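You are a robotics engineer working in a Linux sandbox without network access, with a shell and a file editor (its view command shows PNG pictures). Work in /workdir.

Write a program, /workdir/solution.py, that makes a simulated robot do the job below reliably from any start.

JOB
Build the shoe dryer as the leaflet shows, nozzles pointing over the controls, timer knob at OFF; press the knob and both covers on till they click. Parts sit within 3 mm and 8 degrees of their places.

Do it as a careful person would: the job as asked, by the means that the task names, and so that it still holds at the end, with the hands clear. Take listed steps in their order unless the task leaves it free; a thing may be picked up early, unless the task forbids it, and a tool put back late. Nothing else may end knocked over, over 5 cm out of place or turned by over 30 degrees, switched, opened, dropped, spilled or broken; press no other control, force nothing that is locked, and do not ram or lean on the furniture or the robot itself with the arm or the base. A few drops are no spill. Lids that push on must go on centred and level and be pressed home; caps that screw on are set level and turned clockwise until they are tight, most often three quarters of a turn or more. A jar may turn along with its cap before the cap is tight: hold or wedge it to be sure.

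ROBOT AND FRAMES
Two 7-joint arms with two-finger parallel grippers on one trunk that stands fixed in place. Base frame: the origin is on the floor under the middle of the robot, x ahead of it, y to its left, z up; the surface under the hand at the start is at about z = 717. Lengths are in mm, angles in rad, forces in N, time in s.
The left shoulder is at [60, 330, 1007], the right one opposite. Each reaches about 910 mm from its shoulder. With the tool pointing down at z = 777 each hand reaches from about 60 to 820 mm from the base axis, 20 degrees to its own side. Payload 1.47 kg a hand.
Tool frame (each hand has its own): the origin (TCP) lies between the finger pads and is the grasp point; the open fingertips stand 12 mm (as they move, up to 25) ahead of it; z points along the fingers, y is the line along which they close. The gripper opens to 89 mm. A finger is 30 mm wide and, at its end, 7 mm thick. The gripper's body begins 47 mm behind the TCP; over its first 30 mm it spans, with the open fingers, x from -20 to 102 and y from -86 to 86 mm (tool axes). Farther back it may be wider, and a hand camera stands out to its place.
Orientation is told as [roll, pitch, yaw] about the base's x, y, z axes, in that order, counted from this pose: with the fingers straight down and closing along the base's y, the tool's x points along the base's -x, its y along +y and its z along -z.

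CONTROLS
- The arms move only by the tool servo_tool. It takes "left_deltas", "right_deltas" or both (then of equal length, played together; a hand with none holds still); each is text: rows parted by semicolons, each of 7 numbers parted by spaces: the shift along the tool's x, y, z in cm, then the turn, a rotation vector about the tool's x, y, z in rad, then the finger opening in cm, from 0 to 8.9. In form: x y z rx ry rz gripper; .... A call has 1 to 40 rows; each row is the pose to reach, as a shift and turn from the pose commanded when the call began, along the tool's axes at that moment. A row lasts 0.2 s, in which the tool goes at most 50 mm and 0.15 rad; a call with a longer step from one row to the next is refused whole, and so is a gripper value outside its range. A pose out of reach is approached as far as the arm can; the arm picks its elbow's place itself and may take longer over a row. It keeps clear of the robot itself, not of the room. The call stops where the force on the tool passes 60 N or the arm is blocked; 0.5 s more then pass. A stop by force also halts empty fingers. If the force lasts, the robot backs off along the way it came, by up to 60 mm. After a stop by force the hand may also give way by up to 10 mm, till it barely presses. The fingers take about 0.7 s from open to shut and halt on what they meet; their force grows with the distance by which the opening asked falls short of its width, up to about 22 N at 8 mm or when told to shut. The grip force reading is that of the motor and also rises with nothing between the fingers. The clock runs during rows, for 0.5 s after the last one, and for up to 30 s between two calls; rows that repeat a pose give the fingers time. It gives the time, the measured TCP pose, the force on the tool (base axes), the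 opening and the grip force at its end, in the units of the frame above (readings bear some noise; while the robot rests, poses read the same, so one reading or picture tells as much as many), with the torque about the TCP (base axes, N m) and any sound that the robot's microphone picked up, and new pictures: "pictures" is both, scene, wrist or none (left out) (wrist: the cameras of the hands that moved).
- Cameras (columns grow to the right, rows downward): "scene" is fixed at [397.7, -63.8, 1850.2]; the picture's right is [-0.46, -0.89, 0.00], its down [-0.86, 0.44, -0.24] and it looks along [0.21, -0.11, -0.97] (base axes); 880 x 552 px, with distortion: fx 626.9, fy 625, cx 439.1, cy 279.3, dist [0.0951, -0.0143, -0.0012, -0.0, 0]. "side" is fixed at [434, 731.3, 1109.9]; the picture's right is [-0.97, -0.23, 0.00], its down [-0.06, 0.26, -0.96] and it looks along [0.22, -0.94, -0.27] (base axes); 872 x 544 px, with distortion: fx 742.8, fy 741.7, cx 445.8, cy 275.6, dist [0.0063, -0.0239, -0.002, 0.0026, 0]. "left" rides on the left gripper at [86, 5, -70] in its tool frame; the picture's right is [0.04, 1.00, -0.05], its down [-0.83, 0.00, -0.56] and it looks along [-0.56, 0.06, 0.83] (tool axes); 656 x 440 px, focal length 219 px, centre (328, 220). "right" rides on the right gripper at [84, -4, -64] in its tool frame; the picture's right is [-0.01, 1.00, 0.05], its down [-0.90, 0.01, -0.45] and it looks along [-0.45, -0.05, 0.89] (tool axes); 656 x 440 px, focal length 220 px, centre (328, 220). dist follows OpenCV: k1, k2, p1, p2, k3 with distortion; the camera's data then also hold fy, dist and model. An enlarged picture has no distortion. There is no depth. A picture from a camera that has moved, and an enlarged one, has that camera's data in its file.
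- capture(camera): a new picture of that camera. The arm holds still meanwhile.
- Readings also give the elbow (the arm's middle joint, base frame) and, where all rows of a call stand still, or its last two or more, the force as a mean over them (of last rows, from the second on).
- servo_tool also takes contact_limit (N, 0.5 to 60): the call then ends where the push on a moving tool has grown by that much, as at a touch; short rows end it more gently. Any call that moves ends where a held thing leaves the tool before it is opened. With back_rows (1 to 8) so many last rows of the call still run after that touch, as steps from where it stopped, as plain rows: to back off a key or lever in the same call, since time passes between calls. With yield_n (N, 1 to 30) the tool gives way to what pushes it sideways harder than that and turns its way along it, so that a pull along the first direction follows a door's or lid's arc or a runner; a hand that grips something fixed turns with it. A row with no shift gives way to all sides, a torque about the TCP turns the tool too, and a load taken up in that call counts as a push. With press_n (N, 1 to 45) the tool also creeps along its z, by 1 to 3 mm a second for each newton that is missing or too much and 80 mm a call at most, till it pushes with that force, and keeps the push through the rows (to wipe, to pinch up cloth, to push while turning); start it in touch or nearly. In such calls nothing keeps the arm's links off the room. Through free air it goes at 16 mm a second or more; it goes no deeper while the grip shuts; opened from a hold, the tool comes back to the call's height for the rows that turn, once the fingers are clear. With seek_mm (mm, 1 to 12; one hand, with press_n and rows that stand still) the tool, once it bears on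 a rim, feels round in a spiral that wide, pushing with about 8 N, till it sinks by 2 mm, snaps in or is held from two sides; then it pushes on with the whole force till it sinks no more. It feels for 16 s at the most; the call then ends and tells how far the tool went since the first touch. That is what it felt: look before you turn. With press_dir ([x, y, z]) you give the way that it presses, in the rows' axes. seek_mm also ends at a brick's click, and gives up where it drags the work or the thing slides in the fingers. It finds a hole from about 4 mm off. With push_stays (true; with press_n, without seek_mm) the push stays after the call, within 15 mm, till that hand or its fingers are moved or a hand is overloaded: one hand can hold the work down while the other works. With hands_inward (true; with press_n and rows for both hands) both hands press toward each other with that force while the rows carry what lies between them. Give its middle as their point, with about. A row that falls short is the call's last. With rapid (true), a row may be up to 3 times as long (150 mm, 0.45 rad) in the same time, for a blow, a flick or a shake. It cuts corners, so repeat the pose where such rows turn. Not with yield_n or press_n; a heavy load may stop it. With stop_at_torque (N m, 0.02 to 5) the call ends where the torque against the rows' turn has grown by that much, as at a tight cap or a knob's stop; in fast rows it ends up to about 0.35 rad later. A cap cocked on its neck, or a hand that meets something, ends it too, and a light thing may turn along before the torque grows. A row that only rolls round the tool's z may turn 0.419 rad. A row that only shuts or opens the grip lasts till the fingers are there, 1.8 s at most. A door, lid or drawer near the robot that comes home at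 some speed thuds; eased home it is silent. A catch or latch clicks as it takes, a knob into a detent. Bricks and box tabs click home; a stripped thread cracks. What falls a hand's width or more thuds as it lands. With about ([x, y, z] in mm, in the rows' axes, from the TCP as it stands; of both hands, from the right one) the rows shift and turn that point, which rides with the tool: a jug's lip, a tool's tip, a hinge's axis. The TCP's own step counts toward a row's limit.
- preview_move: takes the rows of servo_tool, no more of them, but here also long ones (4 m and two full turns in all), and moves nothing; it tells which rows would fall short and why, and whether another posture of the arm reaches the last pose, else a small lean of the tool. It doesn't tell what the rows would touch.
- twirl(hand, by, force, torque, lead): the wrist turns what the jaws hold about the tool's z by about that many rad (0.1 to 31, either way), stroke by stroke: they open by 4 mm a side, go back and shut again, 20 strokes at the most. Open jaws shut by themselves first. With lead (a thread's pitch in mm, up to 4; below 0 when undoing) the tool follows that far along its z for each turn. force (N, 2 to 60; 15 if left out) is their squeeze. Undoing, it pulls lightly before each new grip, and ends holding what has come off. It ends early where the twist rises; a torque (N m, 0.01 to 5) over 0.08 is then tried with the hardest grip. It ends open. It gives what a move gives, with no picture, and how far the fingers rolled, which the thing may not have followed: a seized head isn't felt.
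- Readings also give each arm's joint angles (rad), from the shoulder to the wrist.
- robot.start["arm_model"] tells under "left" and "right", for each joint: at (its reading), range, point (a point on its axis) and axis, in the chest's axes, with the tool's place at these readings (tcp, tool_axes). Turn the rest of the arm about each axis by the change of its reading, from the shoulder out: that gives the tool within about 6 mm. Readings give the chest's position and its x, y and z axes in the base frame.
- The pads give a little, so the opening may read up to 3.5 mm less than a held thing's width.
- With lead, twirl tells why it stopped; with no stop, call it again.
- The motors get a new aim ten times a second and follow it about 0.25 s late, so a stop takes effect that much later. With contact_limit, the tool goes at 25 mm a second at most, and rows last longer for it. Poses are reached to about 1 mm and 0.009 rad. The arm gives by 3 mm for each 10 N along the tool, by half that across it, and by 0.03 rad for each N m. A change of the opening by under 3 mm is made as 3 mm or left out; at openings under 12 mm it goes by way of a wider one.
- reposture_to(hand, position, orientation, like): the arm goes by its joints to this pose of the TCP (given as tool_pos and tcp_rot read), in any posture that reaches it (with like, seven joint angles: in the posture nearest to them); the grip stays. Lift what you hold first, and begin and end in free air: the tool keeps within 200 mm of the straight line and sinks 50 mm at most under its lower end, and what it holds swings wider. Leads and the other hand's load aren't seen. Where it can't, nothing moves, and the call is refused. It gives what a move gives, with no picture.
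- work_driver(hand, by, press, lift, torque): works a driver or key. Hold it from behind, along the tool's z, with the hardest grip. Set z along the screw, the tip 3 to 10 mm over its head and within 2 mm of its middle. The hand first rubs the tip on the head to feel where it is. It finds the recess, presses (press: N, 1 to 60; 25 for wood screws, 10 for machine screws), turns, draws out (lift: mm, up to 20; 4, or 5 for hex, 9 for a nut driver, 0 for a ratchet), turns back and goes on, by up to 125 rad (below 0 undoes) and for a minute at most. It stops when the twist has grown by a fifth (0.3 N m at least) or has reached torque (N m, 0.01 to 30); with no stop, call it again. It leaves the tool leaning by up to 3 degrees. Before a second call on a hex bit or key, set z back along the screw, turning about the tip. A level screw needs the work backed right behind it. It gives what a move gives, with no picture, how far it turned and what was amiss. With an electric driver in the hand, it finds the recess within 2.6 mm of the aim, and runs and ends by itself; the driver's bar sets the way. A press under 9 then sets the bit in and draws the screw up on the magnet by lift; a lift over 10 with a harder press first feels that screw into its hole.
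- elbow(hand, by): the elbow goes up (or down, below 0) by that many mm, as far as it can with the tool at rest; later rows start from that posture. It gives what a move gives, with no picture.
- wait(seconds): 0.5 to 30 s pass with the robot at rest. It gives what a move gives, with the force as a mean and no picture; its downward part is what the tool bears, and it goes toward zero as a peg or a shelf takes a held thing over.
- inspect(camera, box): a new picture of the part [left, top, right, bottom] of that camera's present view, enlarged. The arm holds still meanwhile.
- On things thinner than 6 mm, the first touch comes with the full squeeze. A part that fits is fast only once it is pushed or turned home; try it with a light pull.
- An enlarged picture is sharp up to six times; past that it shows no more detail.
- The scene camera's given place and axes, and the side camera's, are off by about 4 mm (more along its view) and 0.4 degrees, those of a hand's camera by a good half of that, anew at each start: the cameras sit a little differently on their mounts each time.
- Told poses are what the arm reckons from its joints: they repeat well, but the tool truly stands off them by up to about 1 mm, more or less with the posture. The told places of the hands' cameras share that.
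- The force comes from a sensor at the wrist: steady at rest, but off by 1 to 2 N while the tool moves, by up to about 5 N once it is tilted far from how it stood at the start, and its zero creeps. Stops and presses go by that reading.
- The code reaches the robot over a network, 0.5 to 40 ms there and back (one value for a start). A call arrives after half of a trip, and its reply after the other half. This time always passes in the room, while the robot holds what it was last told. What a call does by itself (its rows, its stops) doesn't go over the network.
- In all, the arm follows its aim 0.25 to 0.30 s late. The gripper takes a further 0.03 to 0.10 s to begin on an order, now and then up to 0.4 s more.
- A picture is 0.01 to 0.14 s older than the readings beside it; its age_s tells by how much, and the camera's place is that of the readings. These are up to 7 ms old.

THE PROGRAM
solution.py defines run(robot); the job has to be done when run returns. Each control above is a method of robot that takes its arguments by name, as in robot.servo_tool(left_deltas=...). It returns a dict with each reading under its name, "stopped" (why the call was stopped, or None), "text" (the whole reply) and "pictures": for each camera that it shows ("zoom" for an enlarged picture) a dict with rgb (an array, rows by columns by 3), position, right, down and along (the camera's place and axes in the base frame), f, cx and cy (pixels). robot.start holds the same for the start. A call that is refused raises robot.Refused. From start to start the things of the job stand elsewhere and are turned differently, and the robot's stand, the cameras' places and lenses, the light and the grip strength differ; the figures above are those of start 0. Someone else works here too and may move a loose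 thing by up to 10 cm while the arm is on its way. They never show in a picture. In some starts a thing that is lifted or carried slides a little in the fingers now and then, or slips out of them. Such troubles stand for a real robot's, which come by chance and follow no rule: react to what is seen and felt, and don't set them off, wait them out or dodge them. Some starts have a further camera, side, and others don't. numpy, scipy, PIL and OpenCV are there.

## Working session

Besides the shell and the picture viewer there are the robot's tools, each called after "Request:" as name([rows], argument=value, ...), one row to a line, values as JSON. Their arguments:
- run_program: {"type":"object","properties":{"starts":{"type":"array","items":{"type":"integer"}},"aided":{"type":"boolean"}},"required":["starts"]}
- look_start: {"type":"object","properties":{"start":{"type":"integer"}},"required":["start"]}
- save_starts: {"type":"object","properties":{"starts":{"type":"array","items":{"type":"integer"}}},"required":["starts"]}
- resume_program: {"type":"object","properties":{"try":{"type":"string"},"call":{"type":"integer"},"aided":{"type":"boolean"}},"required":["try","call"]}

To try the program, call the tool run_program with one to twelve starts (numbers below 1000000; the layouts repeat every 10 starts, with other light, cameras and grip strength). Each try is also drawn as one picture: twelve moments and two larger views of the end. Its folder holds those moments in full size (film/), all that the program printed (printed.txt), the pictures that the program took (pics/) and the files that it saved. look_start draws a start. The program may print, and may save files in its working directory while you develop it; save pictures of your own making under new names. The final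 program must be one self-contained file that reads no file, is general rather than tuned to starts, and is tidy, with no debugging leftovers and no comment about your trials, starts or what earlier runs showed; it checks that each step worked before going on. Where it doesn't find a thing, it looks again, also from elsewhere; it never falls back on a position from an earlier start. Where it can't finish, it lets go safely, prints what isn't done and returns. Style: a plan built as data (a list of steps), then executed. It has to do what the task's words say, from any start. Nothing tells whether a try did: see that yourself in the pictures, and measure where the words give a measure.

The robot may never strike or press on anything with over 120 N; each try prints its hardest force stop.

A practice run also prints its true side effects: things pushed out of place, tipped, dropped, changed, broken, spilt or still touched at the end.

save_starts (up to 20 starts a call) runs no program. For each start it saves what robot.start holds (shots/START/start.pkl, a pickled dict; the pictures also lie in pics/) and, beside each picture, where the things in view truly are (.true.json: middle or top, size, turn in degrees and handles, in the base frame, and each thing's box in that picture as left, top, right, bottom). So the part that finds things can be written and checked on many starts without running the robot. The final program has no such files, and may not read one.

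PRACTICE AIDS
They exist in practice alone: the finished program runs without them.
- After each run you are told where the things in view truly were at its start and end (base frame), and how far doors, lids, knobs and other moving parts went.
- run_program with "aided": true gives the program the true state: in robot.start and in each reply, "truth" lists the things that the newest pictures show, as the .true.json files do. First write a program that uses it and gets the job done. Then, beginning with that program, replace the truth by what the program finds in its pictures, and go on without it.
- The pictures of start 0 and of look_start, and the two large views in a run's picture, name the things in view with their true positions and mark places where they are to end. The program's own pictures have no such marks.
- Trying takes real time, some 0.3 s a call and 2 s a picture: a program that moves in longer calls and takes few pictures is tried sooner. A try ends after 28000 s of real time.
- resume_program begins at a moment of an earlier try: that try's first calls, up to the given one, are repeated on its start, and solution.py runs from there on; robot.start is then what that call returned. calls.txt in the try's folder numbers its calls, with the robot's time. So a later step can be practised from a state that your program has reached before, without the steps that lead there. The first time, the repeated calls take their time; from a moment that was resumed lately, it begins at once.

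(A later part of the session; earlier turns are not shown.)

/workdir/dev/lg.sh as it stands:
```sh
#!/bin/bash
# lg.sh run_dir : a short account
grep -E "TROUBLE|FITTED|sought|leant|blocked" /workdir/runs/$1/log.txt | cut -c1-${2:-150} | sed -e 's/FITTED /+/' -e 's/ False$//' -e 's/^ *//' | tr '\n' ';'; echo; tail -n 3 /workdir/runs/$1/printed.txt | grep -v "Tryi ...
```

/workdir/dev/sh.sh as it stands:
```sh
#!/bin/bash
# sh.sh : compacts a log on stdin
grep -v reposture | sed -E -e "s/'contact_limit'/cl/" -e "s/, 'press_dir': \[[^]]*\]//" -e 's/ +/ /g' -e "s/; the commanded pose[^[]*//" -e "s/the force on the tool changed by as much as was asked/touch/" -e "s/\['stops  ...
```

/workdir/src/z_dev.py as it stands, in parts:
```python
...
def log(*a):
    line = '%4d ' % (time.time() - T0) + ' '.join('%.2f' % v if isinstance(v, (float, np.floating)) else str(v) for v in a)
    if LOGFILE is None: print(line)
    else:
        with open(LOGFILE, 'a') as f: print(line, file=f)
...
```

```bash
cd /workdir; cat src/j_plan.py
```

```text
# ======================================================================================
# Choosing grasps, and places at which to take a part anew
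# ======================================================================================

STAND_OFF = 45.0        # the straight way to a grasp
MOST_LEAN = 1.1
MOVE_COST = 2.5


@dataclass(eq=False)
class Spot:
    """A pose of a part that is reached, and left, straight up and down."""
    pose: np.ndarray
    depth: float = 0.0      # how far the part is in or over something else there
    cost: float = 0.0
    host: Thing = None      # what takes the part there
    step: Step = None       # the leaflet's step that puts it there
    short: float = 0.0      # how far above its seat the part is let go
    fall: np.ndarray = None     # the way that the part is to tip over once it is let go
    drag: np.ndarray = None     # the way that the part is drawn along as a rake, and not let go

    @property
    def rise(self):
        return max(self.depth + 12, 25)

    @property
    def offsets(self):
        """Places, from the spot, that the part passes through."""
        down = [Z * self.rise * share for share in (0, 0.5, 1)]
        return down if self.drag is None else down + [self.drag * k / 4 for k in (1, 2, 3, 4)] + [self.drag + down[-1]]

    @property
    def end(self):
        return shifted(self.pose, -Z * self.short)


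@dataclass
class Move:
    thing: Thing
    arm: Arm
    grasp: np.ndarray       # the tool's pose in the part's frame
    width: float
    source: Spot
    target: Spot
    openings: tuple         # for taking and for letting go
    cost: float             # of all moves still to come
    goals: list


def grasps_on(kind, grip):
    """For every pitch, the few best places of the pads on these faces: (tool pose, cost)."""
    width, centre = kind.scale * grip.width, grip.axis * Z * kind.shape.middle
    side, up = (axis for axis in (X, Y, Z) if not axis @ grip.axis)
    face = kind.scale * np.array([u * side + v * up for u in np.unique(np.linspace(*grip.across, 13))
                                  for v in np.unique(np.linspace(*grip.height, 13))])
    aside, bite = np.array(list(itertools.product(range(-14, 15, 2), (5, 6, 7, 8, 9, 10, 12, 14, 17, 21, 26)))).T
    cloud, reach = kind.shape.cloud, fingertips(width)
    wider = np.abs((cloud - centre) @ grip.axis) > width / 2 + 0.5
    for pitch in np.radians(np.arange(0, 360, 10)):
        ahead = np.sin(pitch) * side - np.cos(pitch) * up
        across = np.cross(grip.axis, ahead)
        tips = centre + np.outer(face.mean(0) @ across + aside, across) + np.outer((face @ ahead).min() + bite, ahead)

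        def under_pads(points, inset):
            beside, behind = (tips @ across)[:, None] - points @ across, (tips @ ahead)[:, None] - points @ ahead
            return (np.abs(beside) < PAD_HALF_WIDTH - 2 * inset) & (behind > inset) & (behind < PAD_LENGTH - 4 * inset)

        extent = np.array([length(np.ptp(face[held], axis=0)) if held.any() else 0 for held in under_pads(face, 1.5)])
        able = (extent > 4) & ~under_pads(cloud[wider], -1).any(1) & (tips @ ahead - (cloud @ ahead).min() < reach + 38)
        costs = 0.5 * (7 / np.maximum(extent, 1)) ** 2 + (3 / bite) ** 2 + (aside / 25) ** 2
        corners = tips[:, None] + np.outer([-PAD_HALF_WIDTH, PAD_HALF_WIDTH], across)
        heights = [apply(rest, corners)[..., 2].min(1) for rest in kind.rests if -rest[2, :3] @ ahead > np.cos(MOST_LEAN)]
        choices = [able & (bite <= 10), able & np.all(np.array(heights) > 1.9, 0)]
        choices += [able & (height > least) for height in heights for least in (1.9, 4.6, 7, POCKET_DEPTH + 2, 18)]
        for k in {np.where(choice, costs, np.inf).argmin() for choice in choices if choice.any()}:
            yield pose(tips[k] - reach * ahead, np.column_stack([across, grip.axis, ahead])), costs[k]


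@functools.cache
def grasps_of(kind, skewed):
    """All grasps of a kind: (the tool's pose in its frame, width, cost, skew)."""
    found = []
    for grip in kind.grips:
        width = kind.scale * grip.width
        for T, cost in grasps_on(kind, grip):
            if kind.is_round:
                found += [(spin(angle) @ T, width, cost, 0) for angle in np.arange(24) * np.pi / 12]
            else:
                for skew in (0, -0.2, 0.2, -0.4, 0.4) if skewed else (0,):
                    aslant = T @ turned(np.eye(4), X * skew, [0, -np.sign(skew) * width / 2, fingertips(width)])
                    found += [(aslant @ spin(flip), width, cost + 8 * abs(skew), skew) for flip in (0, np.pi)]
    return found


class Planner:
    """Finds the cheapest chain of moves that takes a thing to one of the goals, by way of stations."""

    def __init__(self, bench, thing, goals, stations=(), skewed=False, without=()):
        self.bench, self.thing = bench, thing
        self.rooms = [Room(bench, arm, (thing, *without)) for arm in bench.arms]
        self.spots, self.goals = [Spot(thing.pose, 18), *stations, *goals], len(goals)
        held = [(inv(thing.pose) @ arm.pose, arm.opening, 0, 0) for arm in bench.arms if arm.load is thing]
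        self.grasps, self.widths, self.grasp_costs, self.skews = map(np.array, zip(*held, *grasps_of(thing.kind, skewed)))
        every = np.ones(len(self.grasps), bool)
        wanted = [every if stations else np.isfinite(self.rough_costs(arm, self.spots[0], every)) for arm in bench.arms]
        self.costs = np.array([[self.rough_costs(arm, spot, which) for spot in self.spots]
                               for arm, which in zip(bench.arms, wanted)])
        self.openings = np.zeros(self.costs.shape)
        turns = thing.pose[:3, :3] @ self.grasps[:, :3, :3]
        for hand, arm in enumerate(bench.arms):
            if length(arm.pose[:3, 3] - thing.middle) < 150:
                self.costs[hand, 0] -= 0.5 * (length(rotvec(turns @ arm.pose[:3, :3].T)) < 0.12)
            if held:
                self.costs[hand, 0] = np.inf
            if arm.load is thing:
                self.costs[hand, 0, 0], self.openings[hand, 0, 0] = 0, arm.opening

    def rough_costs(self, arm, spot, wanted):
        """What each grasp costs at this spot, as far as reach and the floor tell."""
        lean = np.arccos(np.clip(-self.grasps[:, :3, 2] @ spot.pose[2, :3], -1, 1))
        flanges = apply(spot.pose, self.grasps[:, :3, 3] - arm.tool_length * self.grasps[:, :3, 2])
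        numbers = np.flatnonzero(wanted & (lean < MOST_LEAN) & ((self.skews == 0) | (spot.step is None))
                                 & (length(flanges - arm.shoulder) < arm.upper_arm + arm.forearm + arm.wrist_offset))
        poses, costs = spot.pose @ self.grasps[numbers], np.full(len(lean), np.inf)
        tips = poses[:, :3, 3] + fingertips(self.widths[numbers])[:, None] * poses[:, :3, 2]
        able = np.all([self.bench.above_floor(tips + side * PAD_HALF_WIDTH * poses[:, :3, 0]) > 1.2 for side in (1, -1)], 0)
        poses, numbers = poses[able], numbers[able]
        strains = [arm.strain(poses), arm.strain(shifted(poses, Z * spot.rise), 0.5), arm.strain(poses @ pose(-Z * STAND_OFF), 0.5)]
        costs[numbers] = np.max(strains, 0) + 0.8 * lean[numbers] ** 2 + 0.4
        for T in self.bench.mishaps:
            costs[numbers] += 3 * ((length((poses - T)[:, :3, 3]) < 60) & (np.sum(poses[:, :3, :3] * T[:3, :3], (1, 2)) > 2.75))
        return costs

    def check(self, hand, place, numbers):
        """Puts in the true costs of these grasps, by the room that the hand has, and the best openings."""
        room, spot = self.rooms[hand], self.spots[place]
        poses, widths = spot.pose @ self.grasps[numbers], self.widths[numbers]

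        def risk(offsets, openings):
            way = np.vstack([shifted(poses, offset) for offset in offsets])
            centres, radii = room.arm.balls(way, np.tile(openings, len(offsets)))
            things, floor = (free.reshape(len(offsets), len(poses), -1).min(0)
                             for free in (room.clearance(centres, radii), self.bench.above_floor(centres) - radii))
            tip = radii < 6
            shares = np.array([1.0 / np.maximum(floor[:, tip].min(1), 0.01), 1.0 / np.maximum(things[:, tip].min(1), 0.01),
                               3.0 / np.maximum(np.minimum(things, floor)[:, ~tip].min(1), 0.01)])
            return np.where(shares.max(0) > 1, np.inf, [0.6, 4, 3] @ shares ** 2)

        closed = risk(spot.offsets, widths)
        extras = [(16, 0), (10, 0.2), (6, 0.9)] if place < len(self.spots) - self.goals else [(9, 0), (5, 0.3)]
        sizes = np.minimum([widths + extra + 25 * np.abs(self.skews[numbers]) for extra, _ in extras], WIDE_OPEN)
        opened = np.array([cost + risk([-back * poses[:, :3, 2] for back in (0, 20, STAND_OFF)], size)
                           for size, (_, cost) in zip(sizes, extras)])
        self.costs[hand, place, numbers] += np.maximum(closed, opened.min(0)) - 0.4
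        self.openings[hand, place, numbers] = sizes[opened.argmin(0), np.arange(len(poses))]

    def is_covered(self):
        """Whether something lies on the thing or hangs over it."""
        shape, T = self.thing.body
        upper = apply(T, shape.skin[shape.skin_normals @ T[2, :3] > 0.5])
        way = np.vstack([upper + Z * up for up in np.arange(4, self.spots[0].rise, 4)])
        return np.sum(self.rooms[0].trees[0][0].query(way, distance_upper_bound=2)[0] < 2) > 8

    def first_move(self, most=4):
        if self.is_covered():
            return None
        spot_costs, first_goal = np.array([spot.cost for spot in self.spots]), len(self.spots) - self.goals
        for attempt in range(120):
            costs = self.costs + (self.openings == 0) * 0.01 * attempt
            reached, layers = np.r_[0, np.full(len(self.spots) - 1, np.inf)], []
            for _ in range(most if first_goal > 1 else 1):
                taken = costs[:, :first_goal] + reached[:first_goal, None] + self.grasp_costs + MOVE_COST
                put = costs + taken.min(1)[:, None] + spot_costs[:, None]
                reached = put.min((0, 2))
                layers.append((taken, put, reached))
            totals = np.array([layer[2][first_goal:] for layer in layers])
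            if np.isinf(totals.min()):
                return None
            count, goal = np.unravel_index(totals.argmin(), totals.shape)
            source, unchecked = first_goal + goal, False
            for taken, put, _ in layers[count::-1]:
                target = source
                hand, number = np.unravel_index(put[:, target].argmin(), put[:, target].shape)
                source = taken[hand, :, number].argmin()
                for place in (source, target):
                    if self.openings[hand, place, number] == 0:
                        worth = self.costs[hand, source] + self.costs[hand, target] + self.grasp_costs
                        open_ones = np.flatnonzero(np.isfinite(worth) & (self.openings[hand, place] == 0))
                        self.check(hand, place, np.union1d(open_ones[np.argsort(worth[open_ones])[:10 + attempt]], [number]))
                        unchecked = True
            if not unchecked:
                return Move(self.thing, self.bench.arms[hand], self.grasps[number], self.widths[number],
                            self.spots[0], self.spots[target], tuple(self.openings[hand, [0, target], number]),
                            totals.min(), self.spots[first_goal:])
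        return None


def goals_for(step, steps, base, kind):
    """The spots at which a part is right for this step. A fan may be let go once it is on its spindle."""
    below = [other.thing for other in steps if other.picture < step.picture and other.place[:2] == step.place[:2]]
    host = below[-1] if kind.name == "nozzle" else base
    alike = [spin(angle) for angle in np.arange(kind.turns) * 2 * np.pi / kind.turns]
    if kind.name in TUBE_LENGTH:
        alike += [turned(T, X * np.pi, kind.shape.middle) for T in alike]
    shorts = (6, 9, 12, 15) if kind.name == "fan wheel" else (0,)
    return [Spot(shifted(step.seat(base) @ T, Z * short), step.depth * kind.scale - short, 0.15 * short, host, step, short)
            for T in alike for short in shorts]


def spots_on_board(bench, kind, rests, but=()):
    """These rests, turned all ways, at roomy places for the left arm, for the right one and for both."""
    board = bench.board
    grid = apply(board.pose, list(itertools.product(*(np.arange(45 - half, half - 44, 15) for half in board.half), [0])))
    others = [apply(T, shape.cloud) for shape, T in bench.bodies(but)]
    room = cKDTree(np.vstack(others + [bench.clutter])[:, :2]).query(grid[:, :2])[0]
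    reaches = np.array([length((grid - arm.shoulder)[:, :2]) for arm in bench.arms])
    worth = np.minimum(room, 75) + 0.3 * np.minimum(-board.beyond(grid).max(1), 80)
    places = {np.argmax(worth - 0.4 * np.maximum(reach - 600, 0) - 0.02 * length(grid - board.pose[:3, 3]))
              for reach in (*reaches, reaches.max(0))}
    spans = [length(apply(rest, kind.shape.corners)[:, :2]).max() for rest in rests]
    return [Spot(pose(grid[k]) @ spin(yaw) @ rest, cost=(25 / (room[k] - span + 10)) ** 2)
            for k in places for rest, span in zip(rests, spans) if room[k] > span + 4
            for yaw in heading(board.pose[:, 0]) + np.arange(8) * np.pi / 4]


def stations_for(bench, thing, at_need=False, away_from=None):
    """Spots at which the thing stays put: on the board, and for a nozzle also in the free holders.

    At need it may also be let go a little above the board.
    """
    kind, upright = thing.kind, thing.pose[2, 2] > 0.8
    if kind.name == "nozzle":
        rests = kind.rests[1:len(kind.usual)]
    elif upright:
        rests = kind.rests[:1]
    elif kind.is_round:
        rests = kind.rests[:1] + [kind.rests[2] @ spin(angle) for angle in np.arange(8) * np.pi / 4]
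    else:
        rests = kind.rests
    stations = spots_on_board(bench, kind, rests, () if away_from else (thing,))
    stations += [Spot(shifted(spot.pose, Z * 12), cost=spot.cost + 3, short=12) for spot in stations if at_need]
    if kind.name == "nozzle":
        parts = cKDTree(np.vstack([apply(other.pose, other.kind.shape.cloud)
                                   for other in bench.known((thing,)) if other.kind.name != "holder"]))
        spots = [Spot(holder.pose @ spin(yaw), HOLDER_HEIGHT, 0.3, holder)
                 for holder in bench.known() if holder.kind.name == "holder" for yaw in (0, np.pi)]
        stations += [spot for spot in spots if parts.query(apply(spot.pose, kind.shape.cloud))[0].min() > 4]
    return [spot for spot in stations if not away_from or length(spot.pose[:3, 3] - away_from.middle) > 130]


def tipping_spots(bench, thing):
    """Spots from which a thing that lies on an awkward side tips over onto a handy one, once let go."""
    kind, spots = thing.kind, []
    handy = kind.rests[1 if kind.name == "nozzle" else 0][:3, :3]
    if handy[2] @ thing.pose[2, :3] > 0.7:
        return spots
    for axis in (X, Y, -X, -Y):
        heights = [apply(kind.grounded(rot(axis * np.radians(k)) @ handy), kind.shape.weight_at)[2] for k in range(90)]
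        balance = np.radians(np.cumprod(np.diff(heights) > 0).sum())
        for share in (0.4, 0.54, 0.61, 0.68):
            tilted = rot(axis * share * balance) @ handy
            spots += [Spot(spot.pose, cost=spot.cost + 6 * share, fall=np.cross(Z, spot.pose[:3, :3] @ tilted.T @ axis))
                      for spot in spots_on_board(bench, kind, [kind.grounded(tilted)], (thing,))]
    return spots


def best_move(bench, things, goals, without=()):
    """The first move of the cheapest chain for any of the things; stations and skewed grasps only at need."""
    moves = []
    for fair, with_stations, skewed in [(0, False, False), (7, True, False), (np.inf, True, True)]:
        if goals and all(move.cost > fair for move in moves):
            planners = (Planner(bench, thing, goals, stations_for(bench, thing, skewed) if with_stations else (),
                                skewed, without) for thing in things if not (skewed and thing.kind.is_round))
            moves += filter(None, (planner.first_move() for planner in planners))
    return min(moves, key=lambda move: move.cost, default=None)


def clearing_move(bench, thing, plan, depth=2):
    """A move that takes away a neighbour of the thing which spoils the plan. The plan takes the things to leave out."""
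    neighbours = sorted((other for other in bench.known((thing,)) if other in bench.loose()),
                        key=lambda other: length((other.middle - thing.middle)[:2]))[:5]
    if not depth or not neighbours or not plan(neighbours):
        return None
    for other in neighbours[::-1]:
        fewer = [blocker for blocker in neighbours if blocker is not other]
        if fewer and plan(fewer):
            neighbours = fewer
    for blocker in neighbours:
        away = functools.partial(best_move, bench, [blocker], stations_for(bench, blocker, True, thing))
        if move := away(()) or clearing_move(bench, blocker, away, depth - 1):
            return move
    return None


def spare_reach(bench, kind, T):
    """How much farther an arm could stretch at the nearest grasp of a part at this pose."""
    tools = T @ np.array([grasp for grasp, *_ in grasps_of(kind, False)])
    return max(arm.posture(tools[tools[:, 2, 2] < -0.7])["slack"].max(initial=-200) for arm in bench.arms)


def nearest_to_rake(body, rake, T):
    """The point of a body that is nearest to a rake at T, and the way from the rake to it."""
    points = apply(body[1], body[0].cloud)
    local = apply(inv(T), points)
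    gaps = local - np.clip(local, rake.shape.corners.min(0), rake.shape.corners.max(0))
    k = length(gaps).argmin()
    return points[k], T[:3, :3] @ gaps[k]


def raked(thing, rake, T, ahead):
    """Where a thing lies after every 12 mm that a rake is drawn ahead from T: (distance, pose)."""
    shape, P = thing.body
    for distance in range(2, 97, 2):
        at, normal = nearest_to_rake((shape, P), rake, shifted(T, ahead * (distance - 5)))
        centre, push = apply(P, shape.weight_at), unit(unit(normal * [1, 1, 0]) + 0.4 * ahead)
        turn = np.cross(at - centre, push)[2] / (0.7 * shape.radius)
        step = max(5 - length(normal), 0) / (1 + turn ** 2)
        P = shifted(turned(P, Z * step * turn / (0.7 * shape.radius), centre), step * push)
        if distance % 12 == 0:
            yield distance, P


def raking_spots(bench, thing, rake, without):
    """Spots behind a thing from which a rake pushes it to where it is nearer or has more room, never off the board."""
    shape, start = thing.body
    others = cKDTree(np.vstack([apply(T, other.cloud) for other, T in bench.bodies((thing, *without))] + [bench.clutter]))
    inward = heading(min((arm.shoulder - thing.middle for arm in bench.arms), key=length))

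    def room(cloud, T):
        return np.minimum(others.query(apply(T, cloud[::3]), distance_upper_bound=40)[0], 40)

    def overhang(T):
        return np.maximum(bench.board.beyond(apply(T, shape.middle)), -40)

    def worth(T):
        return (room(shape.cloud, T).mean() + min(spare_reach(bench, thing.kind, T), 70)
                - overhang(T).sum() - 2 * bench.sunk(shape, T))

    spots, at_present = [], worth(start)
    angles = np.radians([0, 15, -15, 30, -30, 45, -45, 65, -65, 90, -90])
    for angle, aside, tilt in itertools.product(angles, (0, 22, -22, 34, -34), (0.3, 0.5, 0.7, 0.9)):
        ahead, across, _ = rot(Z * (inward + angle)).T
        T = shifted(rake.grounded(rot(Z * inward) @ rot(Y * tilt) @ rot(Z * np.pi / 2)), Z * (bench.board.z + 3))
        to_thing = thing.middle + aside * across - T[:3, 3]
        T = shifted(T, to_thing - T[:3, 2] * to_thing[2] / T[2, 2])
        while length(nearest_to_rake(thing.body, rake, T)[1]) < 6:
            T = shifted(T, -2 * ahead)
        for distance, P in raked(thing, rake, T, ahead):
            if (np.any(overhang(P) > np.maximum(overhang(start) + 3, -15))
                    or room(shape.cloud, P).min() < min(room(shape.cloud, start).min(), 7) - 2):
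                break
            if (gain := worth(P) - at_present - 0.1 * distance) > 2:
                cost = 500 / gain + tilt + 10 * angle ** 2
                spots.append(Spot(T, thing.corners[:, 2].max() - bench.board.z, cost, short=3, drag=ahead * distance))
    free = (spot for spot in sorted(spots, key=lambda spot: spot.cost)
            if all(room(rake.shape.cloud, shifted(spot.pose, offset)).min() > 8 for offset in spot.offsets))
    return [replace(spot, pose=spot.pose @ spin(yaw)) for spot in itertools.islice(free, 60) for yaw in (0, np.pi)]


def raking_move(bench, thing, without):
    """A move in which a long tube serves as a rake for the thing."""
    rakes = [other for other in bench.known((thing,)) if other.kind.name == "long tube"]
    rakes = [rake for rake in rakes if not rake.fitted] or rakes
    return rakes and best_move(bench, rakes, raking_spots(bench, thing, rakes[0].kind, without), without)


def is_stranded(bench, thing, steps):
    """Whether no hand could take the thing once all the other parts are fitted."""
    kinds, later = {other.kind.name: other.kind for other in bench.things}, copy.copy(bench)
    later.things = [other for other in bench.things if not other.kind.grips]
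    later.things += [Thing(kinds[step.part], step.seat(bench.base), True) for step in steps]
    places = stations_for(later, thing, True)
    return not any(Planner(later, thing, places, (), skewed).first_move() for skewed in (False, True))


def remedies(bench, thing, goals):
    """Moves that make a thing easier to take to the goals, the most direct first; None for each that cannot be made."""
    direct, tipping = (functools.partial(best_move, bench, [thing], spots) for spots in (goals, tipping_spots(bench, thing)))
    raking = functools.partial(raking_move, bench, thing)
    yield tipping(())
    yield clearing_move(bench, thing, direct) or clearing_move(bench, thing, tipping)
    yield raking(()) or clearing_move(bench, thing, raking)


def touch_on(bench, thing):
    """The easiest way to lay an edge of the shut fingertips level on the thing's top: the arm and the tool's pose."""
    cloud = apply(thing.pose, thing.kind.shape.skin)
    crown = cloud[cloud[:, 2] > cloud[:, 2].max() - 2]
    top = crown.mean(0) if thing.kind.name == "nozzle" else np.r_[thing.middle[:2], crown[:, 2].mean()]
    tips, found = oblong(2 * PAD_HALF_WIDTH, 14, fingertips(0)), []
    for axis, lean, yaw in itertools.product((X, Y), 0.15 * np.arange(-6, 7), np.arange(24) * np.pi / 12):
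        R = rot(Z * yaw) @ TOOL_DOWN @ rot(axis * lean)
        corners = tips @ R.T
        found.append((pose(top - corners[corners[:, 2] < corners[:, 2].min() + 0.1].mean(0), R), abs(lean)))
    poses, leans = map(np.array, zip(*found))
    costs = np.array([2 * arm.strain(poses, 1.0) + arm.strain(shifted(poses, Z * 10), 1.0)
                      + 3 * leans + length(arm.shoulder - top) / 40
                      + 0.3 * length(rotvec(poses[:, :3, :3] @ arm.pose[:3, :3].T)) for arm in bench.arms])
    rooms = [Room(bench, arm, (thing,)) for arm in bench.arms]
    for hand, k in zip(*np.unravel_index(np.argsort(costs, None)[:np.isfinite(costs).sum()], costs.shape)):
        if rooms[hand].freedom(np.array([shifted(poses[k], Z * up) for up in (8, 25)]), 0).min() > 6:
            return bench.arms[hand], poses[k]
    raise Trouble(f"the fingers cannot get on top of the {thing.kind.name}")
```

```bash
cd /workdir; dev/lg.sh 022_start105; dev/lg.sh 022_start47; grep -n -B14 "nozzle is not home" runs/022_start105/log.txt | dev/sh.sh 170 | grep -vE "[lr] 6 at" | head -40
```

```text
257 +cedar block;290 TROUBLE no fan wheel could be found and taken;334 +fan wheel;373 +air filter;441 +timer knob True;514 +cedar cover True;571 +intake cover True;618 +drip cup;656 +drip cup;710 +drip cup;797 +drip cup;846 +short tube;891 +short tube;934 +long tube;970 +long tube;993 TROUBLE the part slipped out of the fingers;1136 TROUBLE the nozzle is not home;1168 TROUBLE the nozzle is not home;1202 +nozzle;1392 +nozzle;1490 TROUBLE no nozzle could be found and taken;1642 +nozzle;1675 TROUBLE no nozzle could be found and taken;1831 +nozzle;
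The shoe dryer is built.
232 +cedar block;281 +fan wheel;327 +air filter;398 +timer knob True;473 +cedar cover True;546 +intake cover True;595 +drip cup;642 +drip cup;689 +drip cup;727 TROUBLE no drip cup could be found and taken;766 TROUBLE no drip cup could be found and taken;796 TROUBLE no drip cup could be found and taken;825 TROUBLE no drip cup could be found and taken;868 +drip cup;980 +long tube;1029 +short tube;1073 +short tube;1107 +long tube;1147 +nozzle;1239 +nozzle;1319 +nozzle;1426 +nozzle;
The shoe dryer is built.
795-1113 lowered 19.15 0.42
796-1115 #743 t=899 l 1 at [761.5 139.6 893.8] err [0.1 0.1 0.1] 0.003 o 47.10 F [ 0.2 -0.5 0.1] elb 19 
798-1116 seat short tube 0.99 47.98 1.50 [-1.95 -0.36 0.04] [-0.02 0.09 0.32] 147
799-1117 misfit nozzle 0.98 399.60 [2.76 0.1 1.49] [0.14 0.31 0.23] 148 
801-1118 #749 t=903 l 2 at [748.1 137.5 959. ] err [-0.2 -0. -0.3] 0.003 o 0.00 F [ 0. -0.2 0. ] elb 1 
802-1119 #750 t=904 l 5 {cl: 3} at [752.7 139.3 944.8] err [ 0.1 0.6 -0.1] 0.003 o 0.00 F [ 0.2 -0.5 0.1] elb 1 
803-1123 #751 t=906 l 10 {cl: 3} at [752.6 138.7 934.1] err [-0. 0. 11.2] 0.003 o 0.00 F [ 0.1 -0.3 0.5] elb 1 STOP8 touch
804-1130 #752 t=908 l 4 {'press_n': 10} at [751.9 138.2 933.7] err [-0.7 -0.5 -0.4] 0.008 o 0.00 F [-2.5 0.4 9.3] elb 1 
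805-1134 #753 t=909 l 3 at [752.9 138.6 937.9] err [ 0.3 -0.1 -2. ] 0.008 o 0.00 F [ 0.1 -0.3 -0.2] elb 0 
806-1135 #754 t=910 l 5 at [747.5 137.3 976.9] err [ 0.6 0.2 -2.2] 0.009 o 0.00 F [ 0. -0.7 -0.4] elb 0 
807-1136 seat short tube 0.00 0.00 2.48 [-4.37 -0.51 0.01] [0. 0.01 0.23] 149
808-1136 misfit nozzle 0.99 310.80 [5.5 0.14 2.14] [0.03 0.09 0.12] 150 
809:1136 TROUBLE the nozzle is not home
--
822-1144 ==== turn 20 call 766 done 14 missing []
825-1148 #769 t=923 l 3 at [726.7 149.7 951.5] err [-0.5 1.1 0.3] 0.004 o 0.00 F [ 0.4 -0.3 0. ] elb 3 
826-1148 seat short tube 0.97 20.91 1.10 [-0.77 2.59 0.07] [0.12 0.03 0.17] 155
827-1149 misfit nozzle 0.97 407.53 [ 1.72 -3.45 2.1 ] [-0.14 -0.6 0.54] 156 
828-1150 #773 t=924 l 2 at [746.9 132.6 960.8] err [-0.3 0.8 0.7] 0.004 o 0.00 F [ 0.5 0.1 -0.1] elb 0 
829-1151 #774 t=926 l 5 {cl: 3} at [750.5 130.4 946.2] err [-0.5 0.8 0.4] 0.005 o 0.00 F [ 0.1 -0.6 -0.1] elb 0 
830-1154 #775 t=928 l 10 {cl: 3} at [750.8 130.1 934.2] err [-0.2 0.5 10.4] 0.004 o 0.00 F [ 0.3 -0.5 0.5] elb 0 STOP8 touch
831-1161 #776 t=929 l 4 {'press_n': 20} at [749.6 130.3 933.7] err [-1.2 0.2 -0.5] 0.015 o 0.00 F [-4.9 0. 17. ] elb 1 
832-1166 #777 t=930 l 3 at [752.8 129. 936.8] err [ 1.8 -0.6 -4. ] 0.014 o 0.00 F [ 0.5 -0.6 0.1] elb 0 
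833-1167 #778 t=932 l 5 at [745.7 132.2 979.8] err [-0.2 -0.3 -0.1] 0.004 o 0.00 F [ 0.5 -0.4 -0.2] elb 1 
834-1167 seat short tube 0.87 116.54 1.00 [ 0.97 -0.29 0.02] [ 0.03 -0.08 0.11] 157
835-1168 misfit nozzle 0.98 375.38 [ 0.26 -0.52 2.58] [-0.31 -0.13 0.6 ] 158 
836:1168 TROUBLE the nozzle is not home
```

```bash
cd /workdir; grep -E "TROUBLE|MOVE|====|close|found drip" runs/022_start47/log.txt | awk '$1>480' | dev/sh.sh 190 | head -50
```

```text
 485 found drip cup False 1 0.46 0.53 450.42 [ 296.2 -625. 736.6] yaw 141.5 tilt 0.1
 485 found drip cup False 1 0.45 0.52 448.05 [ 296.2 -625. 736.6] yaw 141.5 tilt 0.0
 485 found drip cup False 1 0.45 0.52 450.40 [ 296.2 -625. 736.6] yaw 141.6 tilt 0.0
 487 found drip cup True 1 0.46 0.52 450.40 [ 296.2 -625. 736.6] yaw 141.5 tilt 0.1
 487 found drip cup True 1 0.45 0.52 450.40 [ 296.2 -625. 736.6] yaw 141.6 tilt 0.0
 487 ==== turn 5 call 316 done 5 missing ['drip cup', 'peg', 'peg']
 488 MOVE intake cover right cost 3.68 lean 9>9 w 56.49 open [72. 65.] tips [0.6 0.2 4.7] from [690.7 -10.5 736.6] yaw -0.1 tilt 0.1 to seat [ 664.2 -371. 783.6] yaw -47.4 tilt 0.0 short 0
 496 close intake cover 0.95 935.66 0.23 [ 0.56 0.61 -0.96] [691.3 -9.9 735.6] yaw 1.4 tilt 0.1 53 
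 496 MOVE intake cover right cost 3.68 lean 9>9 w 56.49 open [72. 65.] tips [0.6 0.2 4.7] from [690.7 -10.5 736.6] yaw -0.1 tilt 0.1 to seat [ 664.2 -371. 783.6] yaw -47.4 tilt 0.0 short 0
 557 found drip cup False 1 0.48 0.54 450.39 [ 296.3 -625. 736.6] yaw 141.5 tilt 0.0
 557 found drip cup False 1 0.48 0.54 448.05 [ 296.3 -625. 736.6] yaw 141.1 tilt 0.0
 557 found drip cup False 1 0.47 0.54 448.07 [ 296.3 -625. 736.6] yaw 141.2 tilt 0.1
 559 found drip cup True 1 0.48 0.54 450.39 [ 296.3 -625. 736.6] yaw 141.5 tilt 0.0
 559 found drip cup True 1 0.48 0.54 450.40 [ 296.3 -625. 736.6] yaw 141.4 tilt 0.1
 559 ==== turn 6 call 362 done 6 missing ['drip cup', 'peg', 'peg']
 560 MOVE drip cup right cost 3.52 lean 12>0 w 55.46 open [71. 64.] tips [0. 0. 2.9] from [616. -56.7 734.6] yaw 155.9 tilt 12.5 to seat [ 707.4 -441.9 783.6] yaw -122.4 tilt 0.0 short 0
 567 close drip cup 0.94 433.79 0.33 [ 0.19 0.66 -0.97] [616.2 -56. 733.7] yaw 155.4 tilt 14.0 64 
 567 MOVE drip cup right cost 3.01 lean 13>0 w 55.46 open [71. 64.] tips [0. 0. 2.9] from [616.2 -56. 735.3] yaw 155.4 tilt 14.0 to seat [ 707.4 -441.9 783.6] yaw -122.4 tilt 0.0 short 0
 606 found drip cup False 1 0.55 0.60 450.41 [ 296.3 -625. 736.6] yaw 141.2 tilt 0.1
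 606 found drip cup False 1 0.55 0.59 450.39 [ 296.3 -625. 736.6] yaw 141.4 tilt 0.1
 606 found drip cup False 1 0.55 0.59 448.06 [ 296.3 -625. 736.6] yaw 141.2 tilt 0.0
 608 found drip cup True 1 0.55 0.59 450.39 [ 296.3 -625. 736.6] yaw 141.4 tilt 0.1
 608 found drip cup True 1 0.54 0.59 450.40 [ 296.3 -625. 736.6] yaw 141.3 tilt 0.1
 608 found drip cup True 1 0.55 0.59 448.06 [ 296.3 -625. 736.6] yaw 141.2 tilt 0.0
 608 found drip cup True 1 0.54 0.59 450.40 [ 296.3 -625. 736.6] yaw 141.0 tilt 0.1
 608 ==== turn 7 call 400 done 7 missing ['drip cup', 'peg', 'peg']
 608 MOVE drip cup right cost 3.70 lean 10>9 w 55.46 open [71. 64.] tips [-9.1 5.2 4.6] from [ 537.9 -293.1 736.6] yaw 130.8 tilt 0.1 to seat [ 746.8 -380. 783.6] yaw -122.4 tilt 0.0 short 0
 615 close drip cup 0.95 446.82 0.32 [ 0.35 0.44 -1.1 ] [ 538.3 -292.7 735.5] yaw 130.8 tilt 0.3 73 
 615 MOVE drip cup right cost 3.70 lean 10>9 w 55.46 open [71. 64.] tips [-9.1 5.2 4.6] from [ 537.9 -293.1 736.6] yaw 130.8 tilt 0.1 to seat [ 746.8 -380. 783.6] yaw -122.4 tilt 0.0 short 0
 654 found drip cup False 1 0.51 0.57 450.41 [ 296.3 -625. 736.6] yaw 141.1 tilt 0.1
 654 found drip cup False 1 0.51 0.57 450.39 [ 296.3 -625. 736.6] yaw 141.2 tilt 0.0
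 654 found drip cup False 1 0.51 0.57 448.05 [ 296.3 -625. 736.6] yaw 140.9 tilt 0.0
 656 found drip cup True 1 0.51 0.57 450.39 [ 296.3 -625. 736.6] yaw 141.0 tilt 0.1
 656 found drip cup True 1 0.51 0.57 450.39 [ 296.3 -625. 736.6] yaw 141.0 tilt 0.1
 656 found drip cup True 1 0.51 0.57 450.39 [ 296.3 -625. 736.6] yaw 141.2 tilt 0.0
 656 found drip cup True 1 0.51 0.57 448.05 [ 296.3 -625. 736.6] yaw 140.9 tilt 0.0
 656 ==== turn 8 call 439 done 8 missing ['drip cup', 'peg', 'peg']
 656 MOVE drip cup right cost 3.68 lean 10>10 w 55.46 open [71. 64.] tips [-9.1 5.2 4.6] from [ 427.4 -392.9 736.6] yaw 58.7 tilt 0.0 to seat [ 668. -503.9 783.6] yaw 57.6 tilt 0.0 short 0
 661 close drip cup 0.93 437.47 0.33 [ 0.44 -0.2 -0.76] [ 427.8 -393.1 735.9] yaw 58.3 tilt 0.2 83 
 661 MOVE drip cup right cost 3.68 lean 10>10 w 55.46 open [71. 64.] tips [-9.1 5.2 4.6] from [ 427.4 -392.9 736.6] yaw 58.7 tilt 0.0 to seat [ 668. -503.9 783.6] yaw 57.6 tilt 0.0 short 0
 700 found drip cup False 1 0.54 0.59 450.42 [ 296.3 -625.1 736.6] yaw 141.2 tilt 0.1
 700 found drip cup False 1 0.54 0.59 450.38 [ 296.3 -625.1 736.6] yaw 141.2 tilt 0.0
 700 found drip cup False 1 0.53 0.59 448.07 [ 296.3 -625.1 736.6] yaw -38.8 tilt 0.1
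 702 found drip cup True 1 0.54 0.59 450.42 [ 296.3 -625.1 736.6] yaw 141.2 tilt 0.1
 702 found drip cup True 1 0.54 0.59 450.38 [ 296.3 -625.1 736.6] yaw 141.2 tilt 0.0
 702 found drip cup True 1 0.53 0.59 450.43 [ 296.3 -625.1 736.6] yaw 141.2 tilt 0.1
 702 found drip cup True 1 0.53 0.59 450.40 [ 296.3 -625. 736.6] yaw 141.2 tilt 0.1
 702 ==== turn 9 call 472 done 9 missing ['drip cup', 'peg', 'peg']
 712 found drip cup False 1 0.53 0.58 448.08 [ 296.3 -625.1 736.6] yaw 141.1 tilt 0.1
 712 found drip cup False 1 0.53 0.58 448.05 [ 296.3 -625.1 736.6] yaw 141.1 tilt 0.0
```

```bash
cd /workdir; grep -E "TROUBLE|MOVE|====|close|found drip cup True" runs/022_start47/log.txt | awk '$1>712 && $1<870' | dev/sh.sh 150 | awk '{k=$1" "$2; if(k!=p)print; p=k}' | head -30; grep "==== turn" runs/022_start47/log.txt | head -5; ls runs/022_start47/ov | sed -n 86,100p | tr '\n' ' '; cat dev/all.py dev/m.py
```

```text
 727 TROUBLE no drip cup could be found and taken
 735 found drip cup True 1 0.50 0.55 450.40 [ 296.3 -625. 736.6] yaw 141.5 tilt 0.0
 735 ==== turn 10 call 499 done 9 missing ['drip cup', 'peg', 'peg']
 766 TROUBLE no drip cup could be found and taken
 774 found drip cup True 1 0.48 0.54 450.40 [ 296.3 -625.1 736.6] yaw 141.8 tilt 0.1
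 774 ==== turn 11 call 526 done 9 missing ['drip cup', 'peg', 'peg']
 796 TROUBLE no drip cup could be found and taken
 804 found drip cup True 1 0.49 0.55 450.39 [ 296.3 -625. 736.6] yaw 141.4 tilt 0.0
 804 ==== turn 12 call 553 done 9 missing ['drip cup', 'peg', 'peg']
 825 TROUBLE no drip cup could be found and taken
 829 ==== turn 13 call 578 done 9 missing ['peg', 'peg']
 830 MOVE drip cup right cost 4.06 lean 19>19 w 55.46 open [71. 64.] tips [ 2.7 10.1 7.1] from [ 296. -625.4 736.7] yaw 140.2 tilt 0.0 to seat [ 786.2
 834 close drip cup 0.91 407.05 0.37 [ 0.99 0.19 -0.73] [ 297. -625.3 735.9] yaw 140.6 tilt 0.2 99 
 834 MOVE drip cup right cost 4.06 lean 19>19 w 55.46 open [71. 64.] tips [ 2.7 10.1 7.1] from [ 296. -625.4 736.7] yaw 140.2 tilt 0.0 to seat [ 786.2
 195 ==== turn 0 call 111 done 0 missing ['peg', 'peg']
 243 ==== turn 1 call 149 done 1 missing ['peg', 'peg']
 292 ==== turn 2 call 180 done 2 missing ['peg', 'peg']
 339 ==== turn 3 call 216 done 3 missing ['peg', 'peg']
 411 ==== turn 4 call 266 done 4 missing ['peg', 'peg']
086_hand.jpg 087_seat.jpg 088_fitted.jpg 089_review.jpg 090_review.jpg 091_review.jpg 092_review.jpg 093_review.jpg 094_review.jpg 095_review.jpg 096_review.jpg 097_review.jpg 098_review.jpg 099_close.jpg 100_hand.jpg import sys,glob,json,time,pickle; sys.path.insert(0,'/workdir/dev')
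from m import montage
for _f in sorted(glob.glob('/workdir/src/*.py')): exec(compile(open(_f).read(),_f,'exec'))
LOGFILE=None
def start(i): return pickle.load(open(f'/workdir/shots/{i}/start.pkl','rb'))
def unpk(p):
    p=dict(p); p['rgb']=cv2.imdecode(p['rgb'],1); return p
import sys, cv2, numpy as np
def montage(ims, cols, out=None, scale=1.0):
    ims=[cv2.imread(i) if isinstance(i,str) else i for i in ims]
    ims=[cv2.resize(i,None,fx=scale,fy=scale,interpolation=cv2.INTER_AREA if scale<1 else cv2.INTER_CUBIC) if scale!=1 else i for i in ims]
    h=max(i.shape[0] for i in ims); w=max(i.shape[1] for i in ims)
    rows=(len(ims)+cols-1)//cols
    M=np.zeros((rows*h,cols*w,3),np.uint8)
    for k,i in enumerate(ims):
        if i.ndim==2: i=cv2.cvtColor(i,cv2.COLOR_GRAY2BGR)
        M[k//cols*h:k//cols*h+i.shape[0],k%cols*w:k%cols*w+i.shape[1]]=i
    if out: cv2.imwrite(out,M)
    return M
if __name__=='__main__':
    montage(sys.argv[4:],int(sys.argv[2]),sys.argv[1],float(sys.argv[3]))
```

```bash
cd /workdir; grep -E "review drip|found drip" runs/022_start47/log.txt | head -4 | dev/sh.sh; python3 - <<'E'
import cv2,glob
for f in sorted(glob.glob('runs/022_start47/ov/09[0-8]*')): print(f[-14:],cv2.imread(f).shape,end='; ')
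E
python3 dev/m.py v/a.png 3 0.7 runs/022_start47/ov/09{0,1}_*.jpg runs/022_start47/ov/099_*.jpg
```

```text
 137 found drip cup False 1 0.51 0.57 450.40 [ 296. -625. 736.6] yaw 141.4 tilt 0.0
 137 found drip cup False 1 0.50 0.56 448.05 [ 296. -625. 736.6] yaw 141.1 tilt 0.0
 137 found drip cup False 1 0.50 0.56 450.42 [ 296. -625. 736.6] yaw 141.3 tilt 0.1
 288 review drip cup False 0.56 448.02 [0.42 0.17 0. ]
090_review.jpg (639, 1209, 3); 091_review.jpg (297, 303, 3); 092_review.jpg (624, 1167, 3); 093_review.jpg (603, 1056, 3); 094_review.jpg (321, 363, 3); 095_review.jpg (612, 1053, 3); 096_review.jpg (318, 306, 3); 097_review.jpg (579, 804, 3); 098_review.jpg (504, 597, 3); 
```

View /workdir/v/a.png

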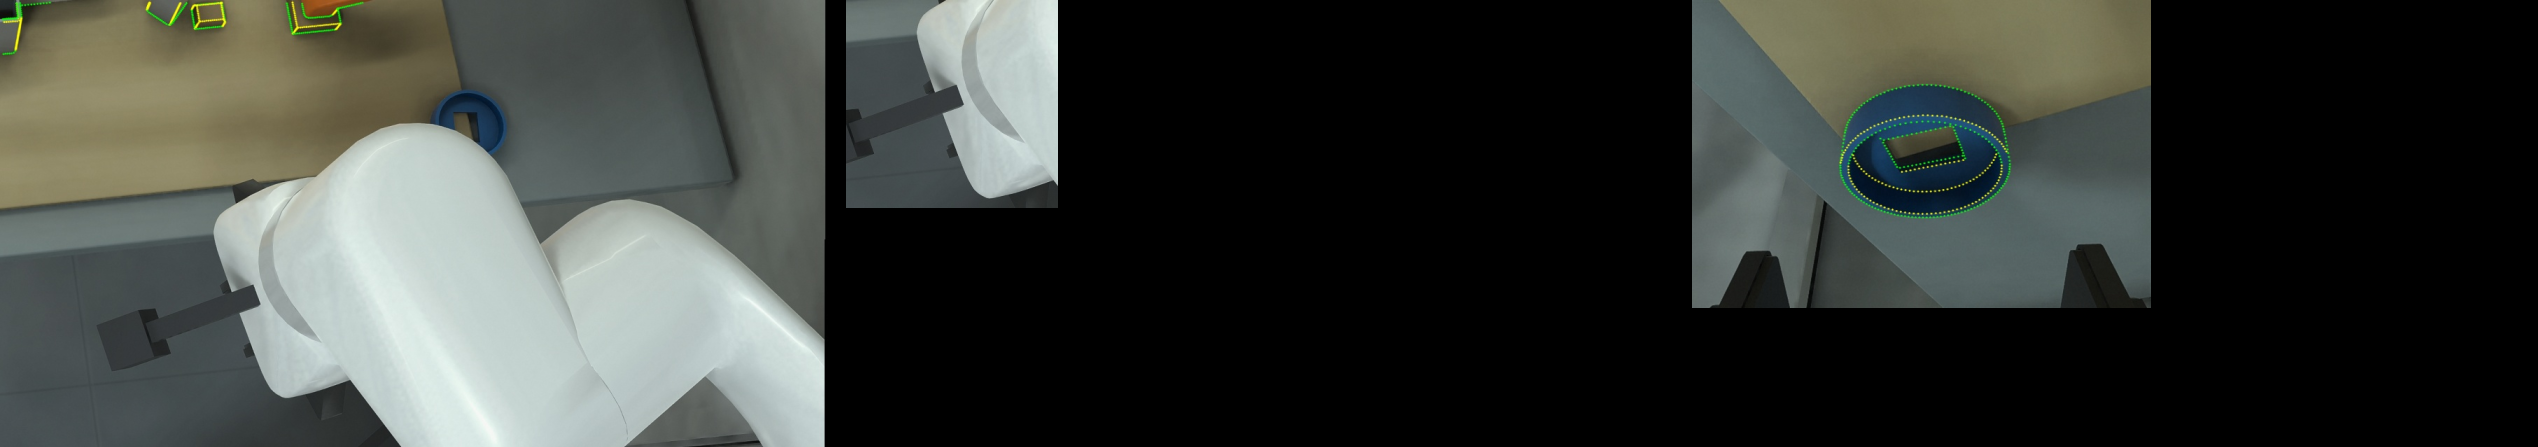

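```bash
cd /workdir; cat > dev/stats.py <<'E'
import re,glob,sys,numpy as np,collections
np.set_printoptions(precision=1,suppress=True,linewidth=200)
D=collections.defaultdict(list); L=collections.defaultdict(list)
num=lambda s:[float(v) for v in s.split()]
for f in sorted(glob.glob('/workdir/runs/*/log.txt')):
    if int(f.split('/')[3][:3])<int(sys.argv[1]): continue
    seat=None; name=None; pf=None
    for l in open(f):
        if m:=re.search(r'MOVE (.*?) (left|right) ',l): name=m[1]
        if m:=re.search(r'seat ([a-z ]+) ([\d.]+) ([\d.]+) ([\d.]+) \[(.*?)\]',l): seat=[float(m[3])]+num(m[5])
        if m:=re.search(r'misfit ([a-z ]+) ([\d.]+) ([\d.]+) \[(.*?)\] \[(.*?)\]',l):
            s,t=np.array(num(m[4])),num(m[5]); a=s+seat[1:]
            D[m[1]].append([seat[0],np.hypot(*s[:2]),s[2],np.hypot(*a[:2]),a[2],np.hypot(*t[:2]),abs(t[2])])
        if m:=re.search(r' F \[(.*?)\]',l):
            F=num(m[1])
            if "'contact_limit': 20" in l: L[name].append(F[2])
for k,v in D.items():
    v=np.array(v); print('%-13s n=%3d'%(k,len(v)),' '.join('%s %s'%(n,np.percentile(v[:,i],[5,50,95,100])) for i,n in enumerate(['seen','aside','above','abs aside','abs above','tilt','yaw'])))
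for k,v in L.items(): print(k,len(v),np.sort(v)[:4],np.max(v))
E
python3 dev/stats.py 16 | sed -E 's/ +/ /g; s/\[ /[/g'; sed -n 1,139p src/a_geom.py | grep -E "^def |^class |    def "; grep -E "^def |^class |    def " src/b_shape.py src/f_scene.py | cut -d: -f2-
```

```text
cedar block n= 26 seen [1271.6 1520.6 1987.1 2051. ] aside [0.2 0.5 0.8 0.8] above [0. 0.3 0.6 0.7] abs aside [0.3 0.7 1.6 2.9] abs above [-1. -0.1 0.8 0.9] tilt [0.1 0.3 0.9 1. ] yaw [0. 0.2 0.5 0.5]
fan wheel n= 26 seen [1162.5 1552.9 1897.8 1946.4] aside [0.1 0.1 0.3 0.3] above [-0.6 -0.4 -0.2 -0.2] abs aside [0.1 0.6 1.1 2.1] abs above [-1.7 -0.8 -0.1 -0.1] tilt [0. 0.2 0.5 0.9] yaw [0. 0. 0. 0.]
air filter n= 26 seen [1100.1 1478.9 1761.3 1803.5] aside [0.2 0.3 0.6 0.7] above [-0.4 0.1 0.2 0.7] abs aside [0.3 0.7 1.1 2. ] abs above [-1.2 -0.3 0.4 0.8] tilt [0.1 0.2 0.4 0.4] yaw [0. 0. 0. 0.]
timer knob n= 51 seen [971.2 1288.1 1601.2 1807. ] aside [0. 0.2 0.6 1.4] above [0.3 1.3 2.3 2.4] abs aside [0.1 0.7 1.4 1.7] abs above [-0.2 1.1 2.3 2.5] tilt [0.1 0.3 0.9 3.6] yaw [0. 0.3 4.9 8.7]
cedar cover n= 48 seen [1004.9 1333.6 1756.4 2157.5] aside [0.1 0.2 0.6 0.8] above [0.3 1.3 2.2 2.2] abs aside [0.2 0.6 1.3 1.9] abs above [-0.6 0.8 2.1 2.4] tilt [0. 0.1 0.6 1.5] yaw [0. 0.1 0.5 0.6]
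intake cover n= 44 seen [1158.2 1450.4 1704.8 2013.5] aside [0. 0.2 0.7 0.9] above [-0. 0.4 1.7 1.7] abs aside [0.3 0.7 1.3 2.8] abs above [-0.9 0.3 1.6 2. ] tilt [0. 0.2 0.4 0.6] yaw [0. 0. 0. 0.]
drip cup n= 89 seen [856.9 1386.2 1887.1 2032. ] aside [0.1 0.3 0.5 0.6] above [-0.3 0.1 0.4 0.5] abs aside [0.2 0.8 1.6 2.3] abs above [-0.9 0. 0.7 0.8] tilt [0.1 0.2 0.6 2.8] yaw [0. 0. 0. 0.]
short tube n= 39 seen [682.5 1255.1 1840.6 1964.5] aside [0.1 0.3 0.9 1.6] above [0.4 0.9 1.2 1.4] abs aside [0.5 0.8 1.6 1.9] abs above [0. 0.6 1.4 1.7] tilt [0.1 0.3 0.8 1.7] yaw [0.1 0.2 0.6 0.6]
long tube n= 46 seen [916. 1102.2 1503.4 1696.9] aside [0.1 0.4 1.9 2. ] above [-0.5 0.4 1.1 1.6] abs aside [0.4 1. 1.7 7.4] abs above [-0.5 0.4 1.1 1.2] tilt [0.1 0.3 1.2 1.3] yaw [0. 0.1 0.4 0.7]
nozzle n= 79 seen [0. 86.1 442. 560. ] aside [0.1 0.4 2.8 5.5] above [0.4 1.2 2.1 2.6] abs aside [0.3 0.9 1.7 1.9] abs above [0.4 1.4 2.1 2.6] tilt [0.1 0.2 0.5 0.8] yaw [0. 0.2 0.6 3. ]
cedar block 31 [-0.6 -0.5 -0.5 -0.4] 0.5
fan wheel 27 [-0.9 -0.6 -0.6 -0.6] 0.3
air filter 27 [-0.6 -0.5 -0.5 -0.4] 0.4
timer knob 28 [-7.6 -6.7 -0.5 -0.4] 0.4
cedar cover 30 [-0.8 -0.7 -0.7 -0.4] 0.5
intake cover 24 [-1. -0.8 -0.6 -0.6] 0.3
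drip cup 111 [-1.5 -1.3 -1.1 -0.8] 1.7
short tube 49 [-1. -0.8 -0.7 -0.7] 1.2
long tube 44 [-1.3 -1.1 -1. -0.9] 0.9
nozzle 163 [-1.8 -1.1 -1.1 -1.1] 2.1
class Trouble(Exception):
def unit(v):
def length(v):
def rot(vector):
def rotvec(matrix):
def pose(position=(0, 0, 0), rotation=None):
def spin(angle):
def inv(T):
def apply(T, points):
def shifted(T, by):
def turned(T, vector, about):
def gap(A, B):
def heading(v):
def wrap(angle, period=2 * np.pi):
def swing(a, b):
class View:
    def __init__(self, picture, correction=None):
    def correct(self, correction):
    def local(self, points):
    def project(self, points):
    def rays(self, pixels):
    def on_level(self, pixels, z):
    def shows(self, pixels, margin=0):
def circle(diameter, z, x=0.0, y=0.0):
def oblong(width, depth, z, corner=0.0, x=0.0, y=0.0, per_corner=1):
def loft(rings, bored=False):
def hull(points):
def topped(rings, points):
def box(low, high):
def thin_out(points, spacing):
class Shape:
    def __init__(self, solids, marks=(), spacing=1.6):
    def _sample_lines(self, faces, marks, starts):
    def scatter(self, spacing):
    def hides(self, eye, points):
    def lines_seen(self, eye):
def hues(rgb, white):
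def disc(diameter):
def largest_patch(mask, what):
def pixels_of(mask):
def outline_mask(view, points):
class Slab:
    def over(cls, points):
        def sides(angle):
    def z(self):
    def corners(self, margin=0.0, height=0.0):
    def beyond(self, points):
    def distance(self, points):
def find_board(view, z):
def find_base(photo, board, shape):
def mosaic(robot, camera, lens, points, zoom):
def locate_base(photo, shape, guess):
def calibrate(sightings, guess):
    def unpack(x):
    def misses(x):
def edge_points(photo, neighbours):
    def free_image(view):
    def patches(image, pixels):
def clusters_of(points, reach=14.0, least=25):
def sheet_among(points):
```

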